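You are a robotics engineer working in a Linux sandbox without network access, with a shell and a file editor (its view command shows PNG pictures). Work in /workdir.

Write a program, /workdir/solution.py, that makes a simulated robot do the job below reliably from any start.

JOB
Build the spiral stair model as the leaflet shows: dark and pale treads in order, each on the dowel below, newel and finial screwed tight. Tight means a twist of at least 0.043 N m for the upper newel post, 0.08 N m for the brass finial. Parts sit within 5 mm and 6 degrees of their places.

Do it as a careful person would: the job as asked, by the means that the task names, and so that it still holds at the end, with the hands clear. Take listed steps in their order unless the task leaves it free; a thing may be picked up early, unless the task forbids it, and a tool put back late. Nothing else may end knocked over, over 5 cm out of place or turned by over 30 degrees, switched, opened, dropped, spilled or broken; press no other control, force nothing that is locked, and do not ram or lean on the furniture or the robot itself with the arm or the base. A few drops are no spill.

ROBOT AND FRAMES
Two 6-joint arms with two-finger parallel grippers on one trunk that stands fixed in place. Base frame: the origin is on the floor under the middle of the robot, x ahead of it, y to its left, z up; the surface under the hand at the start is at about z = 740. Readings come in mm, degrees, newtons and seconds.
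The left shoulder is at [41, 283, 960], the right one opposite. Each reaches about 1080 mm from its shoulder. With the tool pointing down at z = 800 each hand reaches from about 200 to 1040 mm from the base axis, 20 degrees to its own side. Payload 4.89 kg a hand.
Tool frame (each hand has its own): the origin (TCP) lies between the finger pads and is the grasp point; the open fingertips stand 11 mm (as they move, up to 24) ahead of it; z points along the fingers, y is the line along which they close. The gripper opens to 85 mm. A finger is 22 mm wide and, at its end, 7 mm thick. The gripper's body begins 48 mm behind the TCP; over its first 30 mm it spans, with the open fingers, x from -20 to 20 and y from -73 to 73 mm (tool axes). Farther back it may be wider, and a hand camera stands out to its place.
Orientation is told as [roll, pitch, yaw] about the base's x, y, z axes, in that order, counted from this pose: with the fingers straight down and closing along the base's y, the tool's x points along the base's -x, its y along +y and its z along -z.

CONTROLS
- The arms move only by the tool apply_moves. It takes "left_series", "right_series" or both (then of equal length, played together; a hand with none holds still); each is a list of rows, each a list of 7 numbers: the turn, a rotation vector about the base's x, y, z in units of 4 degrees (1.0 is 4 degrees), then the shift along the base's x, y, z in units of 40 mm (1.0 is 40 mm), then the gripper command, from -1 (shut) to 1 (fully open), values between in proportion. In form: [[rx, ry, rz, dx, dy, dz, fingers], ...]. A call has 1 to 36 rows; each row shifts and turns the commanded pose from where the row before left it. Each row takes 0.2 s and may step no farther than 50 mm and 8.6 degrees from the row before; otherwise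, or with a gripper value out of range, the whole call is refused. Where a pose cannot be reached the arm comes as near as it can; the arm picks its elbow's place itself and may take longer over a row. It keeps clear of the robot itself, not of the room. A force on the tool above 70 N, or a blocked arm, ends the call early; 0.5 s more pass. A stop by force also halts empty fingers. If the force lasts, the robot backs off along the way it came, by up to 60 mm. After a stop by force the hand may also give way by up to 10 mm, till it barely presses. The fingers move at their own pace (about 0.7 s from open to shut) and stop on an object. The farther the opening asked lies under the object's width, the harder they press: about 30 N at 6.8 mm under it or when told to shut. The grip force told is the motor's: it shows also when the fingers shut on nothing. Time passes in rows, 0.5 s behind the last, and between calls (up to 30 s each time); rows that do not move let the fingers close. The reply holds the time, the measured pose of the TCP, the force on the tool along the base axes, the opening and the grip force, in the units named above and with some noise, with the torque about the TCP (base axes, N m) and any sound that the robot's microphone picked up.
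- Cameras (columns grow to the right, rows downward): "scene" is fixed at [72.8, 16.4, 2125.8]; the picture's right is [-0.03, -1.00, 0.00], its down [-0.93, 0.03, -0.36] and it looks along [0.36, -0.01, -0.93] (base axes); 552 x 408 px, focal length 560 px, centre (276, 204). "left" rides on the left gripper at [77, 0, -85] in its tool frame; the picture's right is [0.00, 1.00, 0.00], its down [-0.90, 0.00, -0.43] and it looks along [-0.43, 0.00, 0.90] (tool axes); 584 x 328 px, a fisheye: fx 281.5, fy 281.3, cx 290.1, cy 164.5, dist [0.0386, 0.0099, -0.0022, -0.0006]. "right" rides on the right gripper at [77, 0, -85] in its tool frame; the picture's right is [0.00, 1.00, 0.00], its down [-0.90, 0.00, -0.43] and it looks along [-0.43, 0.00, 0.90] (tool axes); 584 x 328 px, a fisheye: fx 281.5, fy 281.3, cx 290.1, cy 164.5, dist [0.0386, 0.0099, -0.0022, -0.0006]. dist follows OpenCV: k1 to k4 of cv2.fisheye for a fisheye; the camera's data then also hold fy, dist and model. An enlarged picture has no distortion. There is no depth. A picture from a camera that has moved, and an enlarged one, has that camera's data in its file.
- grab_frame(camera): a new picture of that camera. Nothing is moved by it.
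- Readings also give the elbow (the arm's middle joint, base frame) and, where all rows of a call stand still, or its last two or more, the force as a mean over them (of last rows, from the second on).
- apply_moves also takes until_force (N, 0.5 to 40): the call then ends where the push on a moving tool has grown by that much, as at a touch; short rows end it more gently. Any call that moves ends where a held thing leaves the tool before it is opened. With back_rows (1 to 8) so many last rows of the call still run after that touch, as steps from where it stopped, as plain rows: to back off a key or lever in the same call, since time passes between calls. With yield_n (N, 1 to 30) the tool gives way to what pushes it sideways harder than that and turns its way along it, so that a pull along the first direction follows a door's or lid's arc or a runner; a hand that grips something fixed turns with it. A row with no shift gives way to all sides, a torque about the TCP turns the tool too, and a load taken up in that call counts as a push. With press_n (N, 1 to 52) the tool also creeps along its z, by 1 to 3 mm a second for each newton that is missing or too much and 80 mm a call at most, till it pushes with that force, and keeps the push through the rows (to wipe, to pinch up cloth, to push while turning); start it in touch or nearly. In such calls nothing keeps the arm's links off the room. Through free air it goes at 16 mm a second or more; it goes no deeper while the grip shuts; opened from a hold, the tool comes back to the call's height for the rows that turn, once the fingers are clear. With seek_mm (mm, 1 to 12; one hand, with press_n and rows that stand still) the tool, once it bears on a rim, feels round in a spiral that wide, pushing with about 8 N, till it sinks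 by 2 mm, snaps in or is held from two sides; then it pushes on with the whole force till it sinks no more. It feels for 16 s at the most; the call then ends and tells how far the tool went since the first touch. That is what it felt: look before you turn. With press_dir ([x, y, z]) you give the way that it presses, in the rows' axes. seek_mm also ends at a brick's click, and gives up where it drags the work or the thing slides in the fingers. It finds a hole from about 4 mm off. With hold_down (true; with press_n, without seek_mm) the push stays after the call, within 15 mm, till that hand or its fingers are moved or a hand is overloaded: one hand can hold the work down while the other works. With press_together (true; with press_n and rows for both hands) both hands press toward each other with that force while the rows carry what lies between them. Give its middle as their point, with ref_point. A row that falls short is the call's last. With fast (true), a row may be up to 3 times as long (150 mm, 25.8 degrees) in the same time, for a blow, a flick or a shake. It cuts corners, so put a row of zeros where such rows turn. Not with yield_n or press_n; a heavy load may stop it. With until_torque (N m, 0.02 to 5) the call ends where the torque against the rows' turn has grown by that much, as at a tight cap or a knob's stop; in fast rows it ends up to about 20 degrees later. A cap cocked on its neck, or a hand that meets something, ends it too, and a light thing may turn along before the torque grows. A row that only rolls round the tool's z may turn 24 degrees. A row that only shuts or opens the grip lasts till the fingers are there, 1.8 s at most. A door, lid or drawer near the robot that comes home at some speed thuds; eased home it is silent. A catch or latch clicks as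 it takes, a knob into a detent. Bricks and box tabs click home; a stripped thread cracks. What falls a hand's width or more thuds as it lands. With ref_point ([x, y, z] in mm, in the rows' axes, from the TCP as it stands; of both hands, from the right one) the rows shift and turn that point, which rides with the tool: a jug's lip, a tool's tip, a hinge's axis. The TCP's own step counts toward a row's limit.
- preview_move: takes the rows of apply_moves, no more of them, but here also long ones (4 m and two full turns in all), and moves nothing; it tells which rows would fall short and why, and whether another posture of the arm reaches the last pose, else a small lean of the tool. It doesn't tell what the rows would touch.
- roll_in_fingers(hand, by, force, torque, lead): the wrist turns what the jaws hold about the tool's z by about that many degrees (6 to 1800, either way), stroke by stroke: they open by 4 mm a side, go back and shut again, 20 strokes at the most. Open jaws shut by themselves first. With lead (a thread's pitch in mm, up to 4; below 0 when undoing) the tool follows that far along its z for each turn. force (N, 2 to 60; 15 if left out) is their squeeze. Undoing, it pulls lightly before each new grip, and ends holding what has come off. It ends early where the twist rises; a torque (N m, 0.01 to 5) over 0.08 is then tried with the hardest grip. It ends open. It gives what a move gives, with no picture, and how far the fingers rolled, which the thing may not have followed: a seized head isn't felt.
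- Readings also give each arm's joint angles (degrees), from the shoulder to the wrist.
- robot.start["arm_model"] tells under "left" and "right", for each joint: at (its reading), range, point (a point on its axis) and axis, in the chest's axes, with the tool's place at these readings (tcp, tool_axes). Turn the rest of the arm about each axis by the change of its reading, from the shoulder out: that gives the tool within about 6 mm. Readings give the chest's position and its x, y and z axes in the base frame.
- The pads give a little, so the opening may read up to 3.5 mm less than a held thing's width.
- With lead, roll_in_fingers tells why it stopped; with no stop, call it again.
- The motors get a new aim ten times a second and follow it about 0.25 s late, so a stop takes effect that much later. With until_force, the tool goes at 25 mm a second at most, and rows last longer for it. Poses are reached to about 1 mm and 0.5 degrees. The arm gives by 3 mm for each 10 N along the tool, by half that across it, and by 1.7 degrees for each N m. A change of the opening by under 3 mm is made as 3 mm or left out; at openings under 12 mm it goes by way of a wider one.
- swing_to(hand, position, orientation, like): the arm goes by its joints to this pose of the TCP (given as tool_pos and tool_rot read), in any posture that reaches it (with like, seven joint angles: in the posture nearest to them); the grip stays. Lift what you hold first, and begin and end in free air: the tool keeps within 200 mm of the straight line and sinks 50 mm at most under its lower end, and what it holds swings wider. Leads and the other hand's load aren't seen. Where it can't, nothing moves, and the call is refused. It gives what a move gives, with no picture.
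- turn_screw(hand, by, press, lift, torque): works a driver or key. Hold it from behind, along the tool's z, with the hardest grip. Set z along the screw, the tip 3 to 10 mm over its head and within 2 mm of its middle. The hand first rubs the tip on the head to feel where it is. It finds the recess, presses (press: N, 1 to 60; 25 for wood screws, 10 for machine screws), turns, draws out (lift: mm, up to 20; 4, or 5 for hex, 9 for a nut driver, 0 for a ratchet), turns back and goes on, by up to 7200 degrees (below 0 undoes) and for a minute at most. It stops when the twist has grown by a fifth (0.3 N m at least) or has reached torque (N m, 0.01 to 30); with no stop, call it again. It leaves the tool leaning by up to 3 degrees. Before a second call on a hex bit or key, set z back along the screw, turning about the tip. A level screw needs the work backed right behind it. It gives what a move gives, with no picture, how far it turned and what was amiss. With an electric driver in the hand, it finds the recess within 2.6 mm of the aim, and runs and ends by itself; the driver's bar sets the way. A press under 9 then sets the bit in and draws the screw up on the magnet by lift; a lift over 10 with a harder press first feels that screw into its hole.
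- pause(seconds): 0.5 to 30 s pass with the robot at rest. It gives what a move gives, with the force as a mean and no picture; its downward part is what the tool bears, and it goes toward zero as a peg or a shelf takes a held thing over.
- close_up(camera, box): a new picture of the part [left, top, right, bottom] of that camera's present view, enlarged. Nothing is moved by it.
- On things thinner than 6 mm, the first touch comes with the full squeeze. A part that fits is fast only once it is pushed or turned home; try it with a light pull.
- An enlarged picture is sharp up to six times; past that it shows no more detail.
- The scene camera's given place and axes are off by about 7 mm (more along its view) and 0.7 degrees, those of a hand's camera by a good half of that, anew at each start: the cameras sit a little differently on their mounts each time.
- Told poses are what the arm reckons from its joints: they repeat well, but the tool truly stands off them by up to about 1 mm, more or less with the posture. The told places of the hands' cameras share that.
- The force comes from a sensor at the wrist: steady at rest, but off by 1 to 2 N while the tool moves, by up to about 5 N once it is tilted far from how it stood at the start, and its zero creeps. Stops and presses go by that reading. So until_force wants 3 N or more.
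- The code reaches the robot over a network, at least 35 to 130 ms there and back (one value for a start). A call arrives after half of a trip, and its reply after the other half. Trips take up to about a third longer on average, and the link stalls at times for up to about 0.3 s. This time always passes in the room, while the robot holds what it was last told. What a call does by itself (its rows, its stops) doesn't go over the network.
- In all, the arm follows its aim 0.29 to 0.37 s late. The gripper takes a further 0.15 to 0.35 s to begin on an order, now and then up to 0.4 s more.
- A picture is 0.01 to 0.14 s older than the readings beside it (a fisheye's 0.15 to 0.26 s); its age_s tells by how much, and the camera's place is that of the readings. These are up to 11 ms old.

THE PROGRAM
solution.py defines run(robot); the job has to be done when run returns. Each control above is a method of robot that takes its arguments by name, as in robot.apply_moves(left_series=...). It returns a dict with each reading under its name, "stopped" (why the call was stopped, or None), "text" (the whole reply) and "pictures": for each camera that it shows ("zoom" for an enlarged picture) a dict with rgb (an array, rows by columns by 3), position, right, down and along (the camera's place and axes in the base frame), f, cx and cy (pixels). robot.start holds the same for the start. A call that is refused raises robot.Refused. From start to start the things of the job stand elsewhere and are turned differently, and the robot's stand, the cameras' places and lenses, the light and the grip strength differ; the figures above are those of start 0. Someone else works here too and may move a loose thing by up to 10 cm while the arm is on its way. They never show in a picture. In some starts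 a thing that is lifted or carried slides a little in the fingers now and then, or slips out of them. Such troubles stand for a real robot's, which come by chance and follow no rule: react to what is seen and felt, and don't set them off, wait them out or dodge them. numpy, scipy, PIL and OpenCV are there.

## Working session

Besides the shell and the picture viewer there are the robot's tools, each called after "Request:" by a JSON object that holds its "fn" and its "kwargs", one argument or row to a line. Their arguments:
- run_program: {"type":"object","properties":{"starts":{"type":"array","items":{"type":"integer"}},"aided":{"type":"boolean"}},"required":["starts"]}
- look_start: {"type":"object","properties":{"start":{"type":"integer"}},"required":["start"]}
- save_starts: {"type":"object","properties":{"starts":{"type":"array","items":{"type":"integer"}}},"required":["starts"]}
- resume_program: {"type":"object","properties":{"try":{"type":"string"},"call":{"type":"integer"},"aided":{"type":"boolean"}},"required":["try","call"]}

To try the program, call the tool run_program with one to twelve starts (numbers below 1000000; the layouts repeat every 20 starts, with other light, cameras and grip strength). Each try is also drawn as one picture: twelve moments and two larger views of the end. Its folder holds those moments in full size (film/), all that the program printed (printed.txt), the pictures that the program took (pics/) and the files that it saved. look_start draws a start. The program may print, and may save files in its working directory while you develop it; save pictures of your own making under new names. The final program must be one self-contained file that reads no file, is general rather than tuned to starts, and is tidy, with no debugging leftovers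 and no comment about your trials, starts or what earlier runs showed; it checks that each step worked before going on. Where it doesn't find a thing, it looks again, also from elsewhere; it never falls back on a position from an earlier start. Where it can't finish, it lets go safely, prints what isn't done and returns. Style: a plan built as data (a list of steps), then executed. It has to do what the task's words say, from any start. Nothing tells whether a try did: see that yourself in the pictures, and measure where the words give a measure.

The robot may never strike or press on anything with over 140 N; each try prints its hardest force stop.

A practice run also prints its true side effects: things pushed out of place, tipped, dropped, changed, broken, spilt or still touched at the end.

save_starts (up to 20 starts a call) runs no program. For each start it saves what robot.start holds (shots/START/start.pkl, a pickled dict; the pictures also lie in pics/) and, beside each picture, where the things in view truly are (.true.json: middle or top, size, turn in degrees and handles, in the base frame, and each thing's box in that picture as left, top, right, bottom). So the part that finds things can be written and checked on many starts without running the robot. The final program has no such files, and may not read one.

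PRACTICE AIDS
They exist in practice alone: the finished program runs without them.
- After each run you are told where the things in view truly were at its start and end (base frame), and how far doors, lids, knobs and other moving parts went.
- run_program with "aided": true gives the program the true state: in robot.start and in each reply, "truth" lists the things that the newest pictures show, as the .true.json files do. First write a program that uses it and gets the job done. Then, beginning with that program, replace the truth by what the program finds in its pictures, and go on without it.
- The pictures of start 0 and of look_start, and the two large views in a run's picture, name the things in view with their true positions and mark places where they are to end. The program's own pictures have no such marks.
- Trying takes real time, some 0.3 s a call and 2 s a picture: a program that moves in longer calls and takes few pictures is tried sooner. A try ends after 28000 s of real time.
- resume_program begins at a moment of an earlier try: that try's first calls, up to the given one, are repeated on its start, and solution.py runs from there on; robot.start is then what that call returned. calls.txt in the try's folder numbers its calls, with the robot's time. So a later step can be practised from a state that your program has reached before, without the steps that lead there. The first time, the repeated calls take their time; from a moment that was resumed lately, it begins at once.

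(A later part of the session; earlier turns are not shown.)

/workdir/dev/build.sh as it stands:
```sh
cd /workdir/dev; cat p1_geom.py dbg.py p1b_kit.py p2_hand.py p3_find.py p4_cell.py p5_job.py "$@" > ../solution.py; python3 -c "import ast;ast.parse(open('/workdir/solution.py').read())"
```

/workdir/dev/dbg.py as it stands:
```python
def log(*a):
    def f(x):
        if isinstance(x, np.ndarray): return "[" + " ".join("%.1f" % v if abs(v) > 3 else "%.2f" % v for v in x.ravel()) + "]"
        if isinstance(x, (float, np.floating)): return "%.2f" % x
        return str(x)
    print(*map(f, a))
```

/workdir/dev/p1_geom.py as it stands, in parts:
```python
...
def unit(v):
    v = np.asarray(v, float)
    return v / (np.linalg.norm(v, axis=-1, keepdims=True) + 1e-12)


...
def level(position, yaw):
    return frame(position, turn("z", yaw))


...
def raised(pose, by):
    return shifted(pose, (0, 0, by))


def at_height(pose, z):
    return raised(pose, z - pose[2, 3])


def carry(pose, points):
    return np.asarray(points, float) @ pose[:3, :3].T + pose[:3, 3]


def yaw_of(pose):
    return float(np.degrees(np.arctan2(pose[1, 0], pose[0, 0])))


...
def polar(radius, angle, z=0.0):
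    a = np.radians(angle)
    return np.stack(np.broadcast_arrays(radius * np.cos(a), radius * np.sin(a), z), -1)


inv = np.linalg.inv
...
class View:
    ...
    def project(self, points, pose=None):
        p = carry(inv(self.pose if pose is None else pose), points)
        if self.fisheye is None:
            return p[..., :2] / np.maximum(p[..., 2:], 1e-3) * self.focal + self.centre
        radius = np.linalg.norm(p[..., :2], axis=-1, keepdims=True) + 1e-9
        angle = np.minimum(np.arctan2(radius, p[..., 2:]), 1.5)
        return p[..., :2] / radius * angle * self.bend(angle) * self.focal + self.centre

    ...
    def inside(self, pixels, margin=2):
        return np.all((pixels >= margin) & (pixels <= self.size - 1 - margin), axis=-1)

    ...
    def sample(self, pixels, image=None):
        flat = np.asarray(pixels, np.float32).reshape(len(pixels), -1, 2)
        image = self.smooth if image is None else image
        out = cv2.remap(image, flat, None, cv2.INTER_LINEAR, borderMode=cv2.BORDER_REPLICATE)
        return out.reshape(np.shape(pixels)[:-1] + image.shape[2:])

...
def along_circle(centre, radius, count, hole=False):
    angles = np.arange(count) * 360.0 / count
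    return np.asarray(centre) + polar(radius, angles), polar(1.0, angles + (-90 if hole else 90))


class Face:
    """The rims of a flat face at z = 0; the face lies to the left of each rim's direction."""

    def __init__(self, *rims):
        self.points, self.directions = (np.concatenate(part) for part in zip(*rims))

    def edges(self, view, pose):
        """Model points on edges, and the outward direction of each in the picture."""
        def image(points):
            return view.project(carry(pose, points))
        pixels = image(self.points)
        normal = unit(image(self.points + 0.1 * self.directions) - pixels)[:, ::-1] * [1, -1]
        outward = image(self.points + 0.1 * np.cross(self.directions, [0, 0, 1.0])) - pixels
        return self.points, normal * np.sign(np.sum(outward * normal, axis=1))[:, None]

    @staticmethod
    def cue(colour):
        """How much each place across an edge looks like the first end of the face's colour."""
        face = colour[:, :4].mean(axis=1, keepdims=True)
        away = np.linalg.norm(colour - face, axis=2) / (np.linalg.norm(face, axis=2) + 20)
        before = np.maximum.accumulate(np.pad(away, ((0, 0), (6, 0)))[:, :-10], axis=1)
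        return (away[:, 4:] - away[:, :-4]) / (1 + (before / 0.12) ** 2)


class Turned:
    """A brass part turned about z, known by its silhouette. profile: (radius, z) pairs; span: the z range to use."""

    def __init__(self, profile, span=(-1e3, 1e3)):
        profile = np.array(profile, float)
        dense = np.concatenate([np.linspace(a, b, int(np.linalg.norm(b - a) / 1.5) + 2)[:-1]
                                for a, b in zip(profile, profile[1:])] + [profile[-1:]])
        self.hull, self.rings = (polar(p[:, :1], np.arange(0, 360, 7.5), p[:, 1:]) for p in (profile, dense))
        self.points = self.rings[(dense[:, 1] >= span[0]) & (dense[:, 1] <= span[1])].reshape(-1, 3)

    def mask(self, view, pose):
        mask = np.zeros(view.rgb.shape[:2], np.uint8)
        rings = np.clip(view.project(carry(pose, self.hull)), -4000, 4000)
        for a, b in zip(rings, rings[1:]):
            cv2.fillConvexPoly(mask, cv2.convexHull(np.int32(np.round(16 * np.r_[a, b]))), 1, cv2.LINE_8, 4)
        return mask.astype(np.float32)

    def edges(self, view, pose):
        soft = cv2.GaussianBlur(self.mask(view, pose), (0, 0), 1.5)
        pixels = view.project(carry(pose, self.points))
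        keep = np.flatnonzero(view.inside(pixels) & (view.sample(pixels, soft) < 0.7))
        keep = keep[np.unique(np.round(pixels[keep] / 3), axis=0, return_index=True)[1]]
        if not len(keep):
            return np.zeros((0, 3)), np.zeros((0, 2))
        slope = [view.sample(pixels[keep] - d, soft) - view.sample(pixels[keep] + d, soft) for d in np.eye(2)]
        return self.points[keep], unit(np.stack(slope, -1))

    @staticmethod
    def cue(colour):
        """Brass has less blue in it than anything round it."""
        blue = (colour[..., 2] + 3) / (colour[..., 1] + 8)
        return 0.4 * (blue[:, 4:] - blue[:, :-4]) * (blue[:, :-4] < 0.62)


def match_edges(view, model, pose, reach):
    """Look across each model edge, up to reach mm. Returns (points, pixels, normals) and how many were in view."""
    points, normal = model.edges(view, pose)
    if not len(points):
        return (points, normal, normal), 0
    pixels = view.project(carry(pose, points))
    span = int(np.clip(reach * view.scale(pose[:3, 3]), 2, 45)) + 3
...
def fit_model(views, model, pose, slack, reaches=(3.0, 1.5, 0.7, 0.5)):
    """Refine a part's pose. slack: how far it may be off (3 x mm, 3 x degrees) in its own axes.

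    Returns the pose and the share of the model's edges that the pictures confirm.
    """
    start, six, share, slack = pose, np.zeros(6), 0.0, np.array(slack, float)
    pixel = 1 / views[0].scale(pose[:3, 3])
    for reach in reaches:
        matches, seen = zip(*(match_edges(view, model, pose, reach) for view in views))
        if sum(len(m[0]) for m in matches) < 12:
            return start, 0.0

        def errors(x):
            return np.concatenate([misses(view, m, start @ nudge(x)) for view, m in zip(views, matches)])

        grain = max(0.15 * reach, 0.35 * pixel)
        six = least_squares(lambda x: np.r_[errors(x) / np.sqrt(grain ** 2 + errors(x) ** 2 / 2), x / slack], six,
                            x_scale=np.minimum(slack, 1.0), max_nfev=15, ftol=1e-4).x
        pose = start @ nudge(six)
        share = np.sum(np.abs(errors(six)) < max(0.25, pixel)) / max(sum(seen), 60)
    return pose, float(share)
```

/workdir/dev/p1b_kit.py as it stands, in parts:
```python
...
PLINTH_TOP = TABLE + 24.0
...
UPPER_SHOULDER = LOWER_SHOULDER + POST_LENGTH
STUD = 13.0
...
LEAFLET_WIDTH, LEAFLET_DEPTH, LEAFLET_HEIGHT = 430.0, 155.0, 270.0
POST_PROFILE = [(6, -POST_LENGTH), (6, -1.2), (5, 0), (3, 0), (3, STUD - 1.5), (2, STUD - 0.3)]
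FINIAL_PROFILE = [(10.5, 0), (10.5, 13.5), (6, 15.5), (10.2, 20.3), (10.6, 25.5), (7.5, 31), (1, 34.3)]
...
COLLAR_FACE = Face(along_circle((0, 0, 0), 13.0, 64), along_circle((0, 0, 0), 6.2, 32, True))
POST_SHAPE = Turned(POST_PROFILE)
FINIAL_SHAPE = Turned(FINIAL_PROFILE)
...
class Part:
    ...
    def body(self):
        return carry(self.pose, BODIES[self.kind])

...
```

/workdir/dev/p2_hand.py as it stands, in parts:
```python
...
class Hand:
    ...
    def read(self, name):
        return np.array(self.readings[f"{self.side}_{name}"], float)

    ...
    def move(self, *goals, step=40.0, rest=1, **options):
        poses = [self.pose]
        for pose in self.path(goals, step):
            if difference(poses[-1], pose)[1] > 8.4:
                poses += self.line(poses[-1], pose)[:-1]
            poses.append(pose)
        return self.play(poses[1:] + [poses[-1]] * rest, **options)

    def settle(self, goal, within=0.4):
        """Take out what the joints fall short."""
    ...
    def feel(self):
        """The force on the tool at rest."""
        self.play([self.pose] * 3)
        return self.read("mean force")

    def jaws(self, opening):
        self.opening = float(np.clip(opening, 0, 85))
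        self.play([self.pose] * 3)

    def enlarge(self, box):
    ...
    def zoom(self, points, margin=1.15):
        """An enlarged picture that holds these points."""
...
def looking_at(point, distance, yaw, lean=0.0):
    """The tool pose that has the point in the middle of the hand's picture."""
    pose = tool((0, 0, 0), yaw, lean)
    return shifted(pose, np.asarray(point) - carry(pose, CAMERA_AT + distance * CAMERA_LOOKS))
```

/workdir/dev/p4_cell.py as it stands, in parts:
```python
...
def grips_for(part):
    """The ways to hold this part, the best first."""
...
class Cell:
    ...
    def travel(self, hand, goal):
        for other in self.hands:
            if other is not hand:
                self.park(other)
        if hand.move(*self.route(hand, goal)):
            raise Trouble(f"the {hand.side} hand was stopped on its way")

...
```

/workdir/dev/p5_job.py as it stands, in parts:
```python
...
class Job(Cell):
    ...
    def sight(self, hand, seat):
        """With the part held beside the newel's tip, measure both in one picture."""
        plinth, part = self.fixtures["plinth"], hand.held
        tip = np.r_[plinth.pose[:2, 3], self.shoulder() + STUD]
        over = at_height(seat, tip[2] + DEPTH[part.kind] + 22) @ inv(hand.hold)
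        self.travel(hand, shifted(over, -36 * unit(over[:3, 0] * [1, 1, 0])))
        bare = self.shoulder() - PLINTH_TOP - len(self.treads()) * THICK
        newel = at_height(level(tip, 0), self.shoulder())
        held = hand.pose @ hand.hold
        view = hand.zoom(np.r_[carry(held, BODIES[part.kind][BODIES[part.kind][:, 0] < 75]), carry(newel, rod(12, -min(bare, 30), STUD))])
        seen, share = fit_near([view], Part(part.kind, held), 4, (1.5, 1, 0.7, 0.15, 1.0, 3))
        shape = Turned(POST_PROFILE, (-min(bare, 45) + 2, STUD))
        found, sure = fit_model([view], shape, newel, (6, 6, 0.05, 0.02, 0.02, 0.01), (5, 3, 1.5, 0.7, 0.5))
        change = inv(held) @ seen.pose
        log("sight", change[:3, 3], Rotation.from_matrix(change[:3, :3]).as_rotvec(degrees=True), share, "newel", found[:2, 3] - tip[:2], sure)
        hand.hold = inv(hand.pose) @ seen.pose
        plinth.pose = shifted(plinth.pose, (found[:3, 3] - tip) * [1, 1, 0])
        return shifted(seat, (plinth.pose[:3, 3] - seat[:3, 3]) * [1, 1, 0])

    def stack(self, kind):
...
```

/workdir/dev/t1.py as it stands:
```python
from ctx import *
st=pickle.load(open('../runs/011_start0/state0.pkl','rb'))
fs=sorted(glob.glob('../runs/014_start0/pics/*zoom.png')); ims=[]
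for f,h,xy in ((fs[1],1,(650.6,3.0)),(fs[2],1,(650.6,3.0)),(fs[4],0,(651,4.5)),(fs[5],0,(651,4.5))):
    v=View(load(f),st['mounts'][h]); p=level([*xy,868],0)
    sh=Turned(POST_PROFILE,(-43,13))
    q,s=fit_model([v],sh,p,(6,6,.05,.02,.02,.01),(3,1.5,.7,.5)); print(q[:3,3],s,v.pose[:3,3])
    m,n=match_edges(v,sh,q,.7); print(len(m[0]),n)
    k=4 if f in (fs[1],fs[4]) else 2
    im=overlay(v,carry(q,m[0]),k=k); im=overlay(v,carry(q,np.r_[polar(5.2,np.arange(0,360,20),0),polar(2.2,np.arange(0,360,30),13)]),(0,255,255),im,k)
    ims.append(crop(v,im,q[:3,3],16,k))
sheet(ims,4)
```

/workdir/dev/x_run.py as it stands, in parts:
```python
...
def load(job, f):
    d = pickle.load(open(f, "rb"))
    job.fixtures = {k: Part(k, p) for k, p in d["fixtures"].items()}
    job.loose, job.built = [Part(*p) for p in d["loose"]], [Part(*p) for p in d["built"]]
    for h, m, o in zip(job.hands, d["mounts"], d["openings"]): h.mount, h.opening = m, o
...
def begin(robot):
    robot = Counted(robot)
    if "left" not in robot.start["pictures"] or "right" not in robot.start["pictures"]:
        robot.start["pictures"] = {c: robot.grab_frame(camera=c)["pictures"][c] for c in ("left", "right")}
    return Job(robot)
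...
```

View /workdir/pics/a.png

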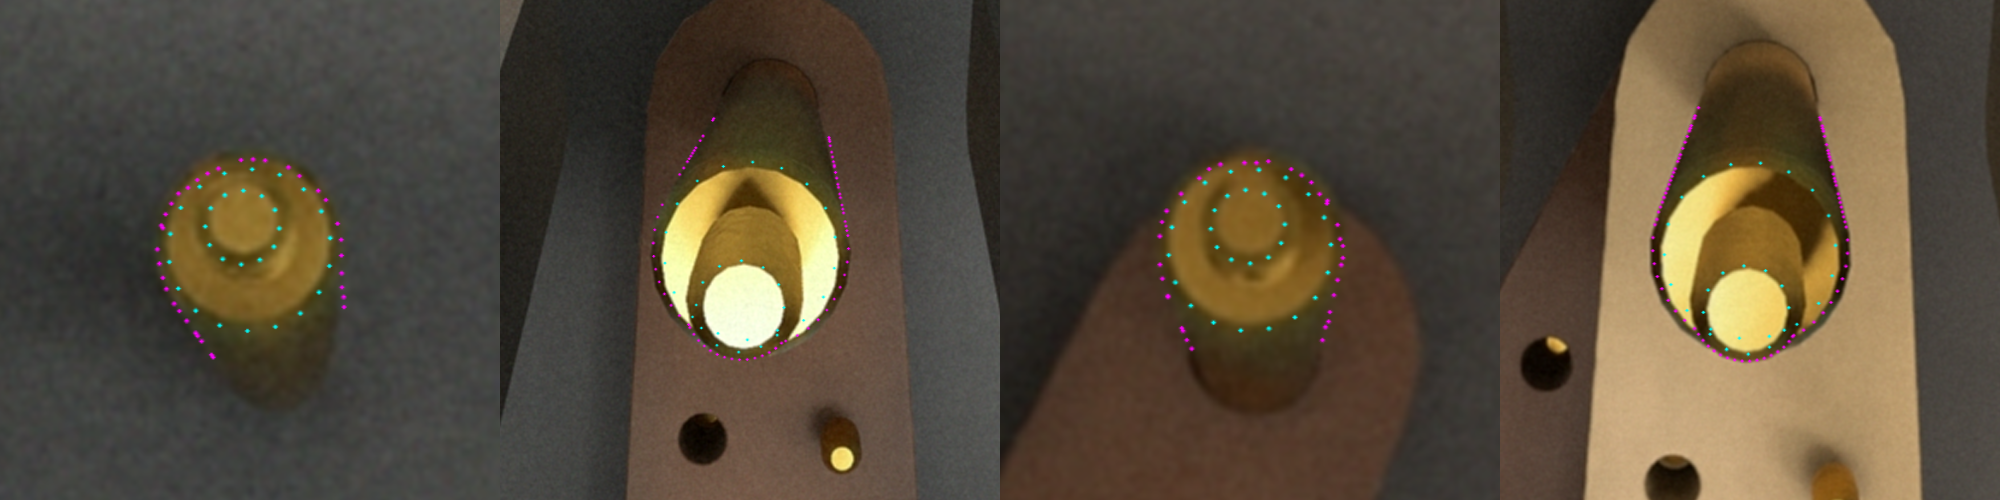

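```bash
cd /workdir/dev; python3 - <<'E'
s=open('p1_geom.py').read()
a=s.index('class Turned');b=s.index('    @staticmethod\n    def cue(colour):\n        """Brass')
s=s[:a]+'''class Turned:
    """A brass part turned about z, known by its silhouette. profile: (radius, z) pairs going up; span: the z range to use."""

    def __init__(self, profile, span=(-1e3, 1e3)):
        self.profile = np.array([(0, profile[0][1])] + list(profile) + [(0, profile[-1][1])], float)
        self.normals = unit(np.diff(self.profile, axis=0))[:, ::-1] * [1, -1]
        self.rings = polar(self.profile[:, :1], np.arange(0, 360, 7.5), self.profile[:, 1:])
        self.span = span

    def contour(self, eye):
        """Points where the lines of sight from the eye graze the surface."""
        points = []
        for k, (a, b, (out, up)) in enumerate(zip(self.profile, self.profile[1:], self.normals)):
            if out > 0.01:
                radius, z = np.linspace(a, b, int(np.linalg.norm(b - a) / 1.2) + 3)[1:-1].T
                cosine = (radius + up / out * (z - eye[2])) / (np.hypot(*eye[:2]) + 1e-6)
                for side in (1, -1):
                    angle = np.arctan2(eye[1], eye[0]) + side * np.arccos(np.clip(cosine, -1, 1))
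                    points.append(polar(radius, np.degrees(angle), z)[np.abs(cosine) < 1])
            if k:
                ring = self.rings[k]
                facing = [np.sum((n[0] * unit(ring * [1, 1, 0]) + [0, 0, n[1]]) * (eye - ring), axis=1) > 0 for n in self.normals[k - 1:k + 1]]
                points.append(ring[facing[0] != facing[1]])
        points = np.concatenate(points)
        return points[(points[:, 2] >= self.span[0]) & (points[:, 2] <= self.span[1])]

    def mask(self, view, pose):
        mask = np.zeros(view.rgb.shape[:2], np.uint8)
        rings = np.clip(view.project(carry(pose, self.rings)), -4000, 4000)
        for a, b in zip(rings, rings[1:]):
            cv2.fillConvexPoly(mask, cv2.convexHull(np.int32(np.round(16 * np.r_[a, b]))), 1, cv2.LINE_8, 4)
        return mask.astype(np.float32)

    def edges(self, view, pose):
        soft = cv2.GaussianBlur(self.mask(view, pose), (0, 0), 1.5)
        points = self.contour(carry(inv(pose), view.pose[:3, 3]))
        pixels = view.project(carry(pose, points))
        keep = view.inside(pixels) & (view.sample(pixels, soft) < 0.8)
        if not keep.any():
            return np.zeros((0, 3)), np.zeros((0, 2))
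        slope = [view.sample(pixels[keep] - d, soft) - view.sample(pixels[keep] + d, soft) for d in np.eye(2)]
        return points[keep], unit(np.stack(slope, -1))

'''+s[b:]
s=s.replace("max(sum(seen), 60)","max(sum(seen), 36)")
open('p1_geom.py','w').write(s)
s=open('p1b_kit.py').read()
s=s.replace("(6, -1.2), (5, 0), (3, 0), (3, STUD - 1.5), (2, STUD - 0.3)]","(6, -1.2), (5.2, 0), (3, 0), (3, STUD - 1.5), (2, STUD)]")
s=s.replace("POST_SHAPE =","SHOULDER_FACE = Face(along_circle((0, 0, 0), 5.15, 48))\nPOST_SHAPE =")
open('p1b_kit.py','w').write(s)
s=open('p5_job.py').read()
s=s.replace('''        change = inv(held)''','''        rough = found
        found, sure2 = fit_model([view], SHOULDER_FACE, found, (1, 1, 0.05, 0.02, 0.02, 0.01), (1.2, 0.7, 0.5))
        change = inv(held)''').replace('''found[:2, 3] - tip[:2], sure)''','''found[:2, 3] - tip[:2], sure, found[:2, 3] - rough[:2, 3], sure2)''')
open('p5_job.py','w').write(s)
s=open('t1.py').read()
s=s.replace("    m,n=","    q,s=fit_model([v],SHOULDER_FACE,q,(1,1,.05,.02,.02,.01),(1.2,.7,.5)); print('  ',q[:3,3],s)\n    m,n=").replace("polar(5.2","polar(5.15")
open('t1.py','w').write(s)
E
python3 t1.py
cat > x_post.py <<'E'
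def run(robot):
    job = begin(robot); load(job, "/workdir/runs/014_start0/state2.pkl")
    job.fixtures["plinth"].pose[2, 3] = PLINTH_TOP
    part = [p for p in job.loose if p.kind == "post"][0]
    hand = job.hands[1]; hand.jaws(50)
    views = []
    for yaw in (-45, 45):
        job.travel(hand, looking_at(carry(part.pose, (0, 0, -45)), 260, yaw, -15))
        views.append(hand.zoom(part.body()))
    pose, share = fit_model(views, Turned(POST_PROFILE, (-92, 20)), part.pose, (6, 6, 3, 3, 3, .01), (6, 3, 1.5, .7, .5))
    log("post", part.pose[:3, 3], pose[:3, 3], pose[:3, 2] * 57.3, share)
    part.pose = pose
    grip = grips_for(part)[0]
    hand.jaws(grip.opening)
    goal = pose @ grip.pose
    job.travel(hand, raised(goal, 60)); hand.settle(raised(goal, 60))
    hand.move(goal, step=4, until_force=6); hand.settle(goal); hand.jaws(0)
    log(hand.gap, hand.feel())
    hand.held, hand.hold = part, inv(hand.pose) @ part.pose; job.loose.remove(part)
    hand.move(raised(hand.pose, 35), step=5)
    job.travel(hand, at_height(hand.pose, 1010))
    seat = job.sight(hand, level((*job.fixtures["plinth"].pose[:2, 3], UPPER_SHOULDER), yaw_of(part.pose)))
    def at(z): return raised(seat, z) @ inv(hand.hold)
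    hand.move(at_height(at(0), hand.pose[2, 3]), at(STUD + 4), step=15); hand.settle(at(STUD + 4))
    zero = hand.feel()
    def tell(): log((hand.pose @ hand.hold)[:3, 3] - seat[:3, 3], hand.read("mean force") - zero)
    for i in range(14):
        hand.move(raised(hand.pose, -1), step=1, rest=2); tell()
        if hand.read("mean force")[2] - zero[2] > 4: break
    hand.enlarge((126, 0, 454, 328))
    for i in range(5):
        r = hand.robot.roll_in_fingers(hand="right", by=360 if i < 2 else 1500, lead=1.0, torque=0.06)
        hand.readings.update(r); tell()
        log({k: v for k, v in r.items() if k not in ("text", "pictures") and not k.startswith(("left", "chest", "right_"))})
        if r["stopped"]: break
    print(r["text"][-600:])
E
sh build.sh x_run.py x_post.py
```

```text
[650.62707202   3.86121945 867.99800955] 0.32323232323232326 [ 632.39863207   -3.3138338  1045.40697637]
   [651.1071119    3.42517999 868.0070241 ] 0.8958333333333334
98 98
[651.69436361   2.14511501 867.99296855] 0.7522935779816514 [ 6.68075291e+02 -4.06433902e-01  9.45536730e+02]
   [651.48493721   2.00076177 868.00242682] 0.7083333333333334
96 108
[650.70976914   4.54847924 868.00270932] 0.31313131313131315 [ 634.78513902   -5.13736014 1042.27230008]
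   [651.17276413   4.65166412 868.00842745] 0.8125
91 99
[651.33493211   4.18846472 868.03891326] 0.8899082568807339 [669.97794747  12.16344878 955.76566653]
   [651.08677866   4.17447783 868.04242482] 0.6041666666666666
109 109
```

Request:
{"fn": "resume_program", "kwargs": {
  "try": "014_start0",
  "call": 77
}}

```text
start 0: the program ran to its end; ended at 353 s after 46 calls; force stops 0; side effects: none; picture: runs/015_start0/film.png
truly, at the start (base frame, mm): stair model plinth middle [652.0, 4.0, 810.0], turned -88.0 degrees; dark stair tread middle [584.0, 314.0, 751.0], turned 118.0 degrees; pale stair tread middle [476.0, -60.0, 751.0], turned 68.0 degrees; pale stair tread middle [702.0, -232.0, 751.0], turned 172.0 degrees; pale stair tread middle [427.0, 89.0, 751.0], turned 103.0 degrees; dark stair tread middle [607.0, -360.0, 751.0], turned -90.0 degrees; pale stair tread middle [699.0, 358.0, 751.0], turned 130.0 degrees; pale stair tread middle [726.0, -328.0, 751.0], turned 38.0 degrees; pale stair tread middle [918.0, -62.0, 751.0], turned -115.0 degrees; dark stair tread middle [597.0, -227.0, 751.0], turned -101.0 degrees; pale stair tread middle [880.0, -247.0, 751.0], turned 132.0 degrees; pale stair tread middle [558.0, 168.0, 751.0], turned 21.0 degrees; pale stair tread middle [426.0, -213.0, 751.0], turned -42.0 degrees; stair landing middle [815.0, 114.0, 769.0], turned -91.0 degrees; brass collar middle [710.0, -143.0, 746.0], turned -166.0 degrees; upper newel post middle [820.0, -150.0, 807.0], turned -90.0 degrees
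truly, at the end (base frame, mm): stair model plinth middle [652.0, 4.0, 810.0], turned -88.0 degrees; dark stair tread middle [584.0, 314.0, 751.0], turned 118.0 degrees; pale stair tread middle [476.0, -60.0, 751.0], turned 68.0 degrees; pale stair tread middle [702.0, -232.0, 751.0], turned 172.0 degrees; pale stair tread middle [427.0, 89.0, 751.0], turned 103.0 degrees; dark stair tread middle [607.0, -360.0, 751.0], turned -90.0 degrees; pale stair tread middle [699.0, 358.0, 751.0], turned 130.0 degrees; pale stair tread middle [726.0, -328.0, 751.0], turned 38.0 degrees; pale stair tread middle [918.0, -62.0, 751.0], turned -115.0 degrees; dark stair tread middle [614.0, 3.0, 799.0], turned -179.0 degrees; pale stair tread middle [880.0, -247.0, 751.0], turned 132.0 degrees; pale stair tread middle [558.0, 168.0, 751.0], turned 21.0 degrees; pale stair tread middle [426.0, -213.0, 751.0], turned -42.0 degrees; stair landing middle [815.0, 114.0, 769.0], turned -91.0 degrees; brass collar middle [710.0, -143.0, 746.0], turned -166.0 degrees; upper newel post middle [652.0, 4.0, 934.0], turned -80.0 degrees
post [816.0 -148.0 858.0] [819.1 -150.0 857.2] [-0.00 0.42 57.3] 0.83
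   settle [0.38 0.30 0.15] 0.41
   settle [0.38 0.20 0.35] 0.41
   settle [0.18 0.10 -0.75] 0.30
   settle [1.08 0.40 -0.65] 0.41
   settle [-0.02 -0.10 -0.55] 0.30
   settle [-0.02 -0.10 -0.55] 0.30
11.80 [0.00 0.55 0.05]
sight [1.92 1.10 -0.96] [-0.32 0.34 0.59] 0.93 newel [0.61 -1.25] 0.76 [0.99 -0.20] 0.94
   settle [0.42 -0.45 0.11] 0.24
   settle [0.42 -0.45 0.11] 0.24
   settle [-0.28 0.75 0.01] 0.59
[-0.63 -0.25 16.2] [0.00 0.03 0.01]
[-0.63 -0.35 14.7] [-0.12 0.03 0.00]
[-0.63 -0.15 14.0] [-0.22 0.04 0.03]
[-0.53 -0.15 12.7] [0.12 0.01 0.27]
[-0.43 -0.25 12.3] [0.18 0.01 0.21]
[-0.43 -0.35 10.9] [0.10 -0.15 0.09]
[-0.43 -0.28 10.7] [0.15 -0.01 0.51]
[-0.16 0.32 8.6] [0.18 0.33 -0.02]
[-0.03 0.42 8.3] [-0.03 0.02 -0.03]
[-0.13 0.55 7.1] [0.11 0.04 0.07]
[-0.23 0.35 5.7] [-0.03 -0.27 0.18]
[-0.23 0.35 5.3] [-0.06 -0.32 0.16]
[1.11 0.59 4.4] [3.9 -0.10 0.50]
[1.11 0.59 4.4] [2.74 -0.34 2.35]
[0.96 -0.00 3.4] [-0.02 -0.30 0.71]
{'stopped': None, 'time': 267.9, 'fingers rolled': 360.0, 'strokes': 4}
[1.72 0.16 2.11] [-0.02 0.09 1.07]
{'stopped': None, 'time': 296.4, 'fingers rolled': 360.0, 'strokes': 4}
[1.03 -0.01 0.72] [-0.19 -0.35 1.46]
{'stopped': 'the twist at the wrist rose to the torque asked for', 'time': 353.4, 'fingers rolled': 695.0, 'strokes': 7}
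6.1, -27.8, 0.0, 115.4, 87.7, 90.2, -45.9]
left_elbow: [-71.9, 273.0, 1336.1]
right_tool_pos: [651.9, 2.5, 966.4]
right_tool_rot: [0.4, -1.6, 1.8]
right_contact_force: [-0.3, 0.2, 0.2]
right_mean force: [-0.17, 0.17, 0.03]
right_ft_torque: [-0.04, -0.03, 0.01]
right_finger_gap: 18.9
right_finger_force: 0.0
right_joint angles: [25.0, 33.1, 0.0, 73.3, 108.0, 90.2, 23.2]
right_elbow: [266.9, -316.0, 1316.0]
chest position: [-0.1, 0.0, 960.1]
chest axes: [[1.0, 0.0, 0.0], [0.0, 1.0, 0.0], [0.0, 0.0, 1.0]]
fingers rolled: 695.0
strokes: 7
stopped: the twist at the wrist rose to the torque asked for
```

```bash
cd /workdir; tail -2 runs/015_start0/calls.txt
cat > solution.py <<'E'
def run(robot):
    for t in (0.06,0.075,0.09,0.11,0.14,0.2,0.4):
        r=robot.roll_in_fingers(hand="right", by=200, lead=1.0, torque=t)
        print(t,r['right_tool_pos'],{k: v for k, v in r.items() if k not in ("text", "pictures") and not k.startswith(("left", "chest", "right"))})
E
```

```text
122 296.4 s roll_in_fingers
123 353.4 s roll_in_fingers
```

Request:
{"fn": "resume_program", "kwargs": {
  "try": "015_start0",
  "call": 123
}}

```text
start 0: the program ran to its end; ended at 457 s after 7 calls; force stops 0; side effects: none; picture: runs/016_start0/film.png
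truly, at the start (base frame, mm): stair model plinth middle [652.0, 4.0, 810.0], turned -88.0 degrees; dark stair tread middle [584.0, 314.0, 751.0], turned 118.0 degrees; pale stair tread middle [476.0, -60.0, 751.0], turned 68.0 degrees; pale stair tread middle [702.0, -232.0, 751.0], turned 172.0 degrees; pale stair tread middle [427.0, 89.0, 751.0], turned 103.0 degrees; dark stair tread middle [607.0, -360.0, 751.0], turned -90.0 degrees; pale stair tread middle [699.0, 358.0, 751.0], turned 130.0 degrees; pale stair tread middle [726.0, -328.0, 751.0], turned 38.0 degrees; pale stair tread middle [918.0, -62.0, 751.0], turned -115.0 degrees; dark stair tread middle [597.0, -227.0, 751.0], turned -101.0 degrees; pale stair tread middle [880.0, -247.0, 751.0], turned 132.0 degrees; pale stair tread middle [558.0, 168.0, 751.0], turned 21.0 degrees; pale stair tread middle [426.0, -213.0, 751.0], turned -42.0 degrees; stair landing middle [815.0, 114.0, 769.0], turned -91.0 degrees; brass collar middle [710.0, -143.0, 746.0], turned -166.0 degrees; upper newel post middle [820.0, -150.0, 807.0], turned -90.0 degrees
truly, at the end (base frame, mm): stair model plinth middle [652.0, 4.0, 810.0], turned -88.0 degrees; dark stair tread middle [584.0, 314.0, 751.0], turned 118.0 degrees; pale stair tread middle [476.0, -60.0, 751.0], turned 68.0 degrees; pale stair tread middle [702.0, -232.0, 751.0], turned 172.0 degrees; pale stair tread middle [427.0, 89.0, 751.0], turned 103.0 degrees; dark stair tread middle [607.0, -360.0, 751.0], turned -90.0 degrees; pale stair tread middle [699.0, 358.0, 751.0], turned 130.0 degrees; pale stair tread middle [726.0, -328.0, 751.0], turned 38.0 degrees; pale stair tread middle [918.0, -62.0, 751.0], turned -115.0 degrees; dark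 stair tread middle [614.0, 5.0, 797.0], turned 177.0 degrees; pale stair tread middle [880.0, -247.0, 751.0], turned 132.0 degrees; pale stair tread middle [558.0, 168.0, 751.0], turned 21.0 degrees; pale stair tread middle [426.0, -213.0, 751.0], turned -42.0 degrees; stair landing middle [815.0, 114.0, 769.0], turned -91.0 degrees; brass collar middle [710.0, -143.0, 746.0], turned -166.0 degrees; upper newel post middle [652.0, 4.0, 934.0], turned -90.0 degrees
0.06 [651.7, 2.7, 966.4] {'stopped': 'the twist at the wrist rose to the torque asked for', 'time': 365.1, 'fingers rolled': 1.0, 'strokes': 2}
0.075 [651.3, 2.8, 966.6] {'stopped': 'the twist at the wrist rose to the torque asked for', 'time': 377.1, 'fingers rolled': 1.0, 'strokes': 2}
0.09 [651.0, 2.9, 966.6] {'stopped': 'the twist at the wrist rose to the torque asked for', 'time': 388.7, 'fingers rolled': 1.0, 'strokes': 2}
0.11 [650.8, 3.4, 966.4] {'stopped': 'the twist at the wrist rose to the torque asked for', 'time': 402.0, 'fingers rolled': 14.0, 'strokes': 2}
0.14 [653.6, 1.8, 967.0] {'stopped': 'the twist at the wrist rose to the torque asked for', 'time': 417.4, 'fingers rolled': 47.0, 'strokes': 2}
0.2 [652.6, 1.4, 966.9] {'stopped': None, 'time': 439.1, 'fingers rolled': 200.0, 'strokes': 3}
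0.4 [654.4, -0.3, 967.7] {'stopped': None, 'time': 457.3, 'fingers rolled': 200.0, 'strokes': 2}
```

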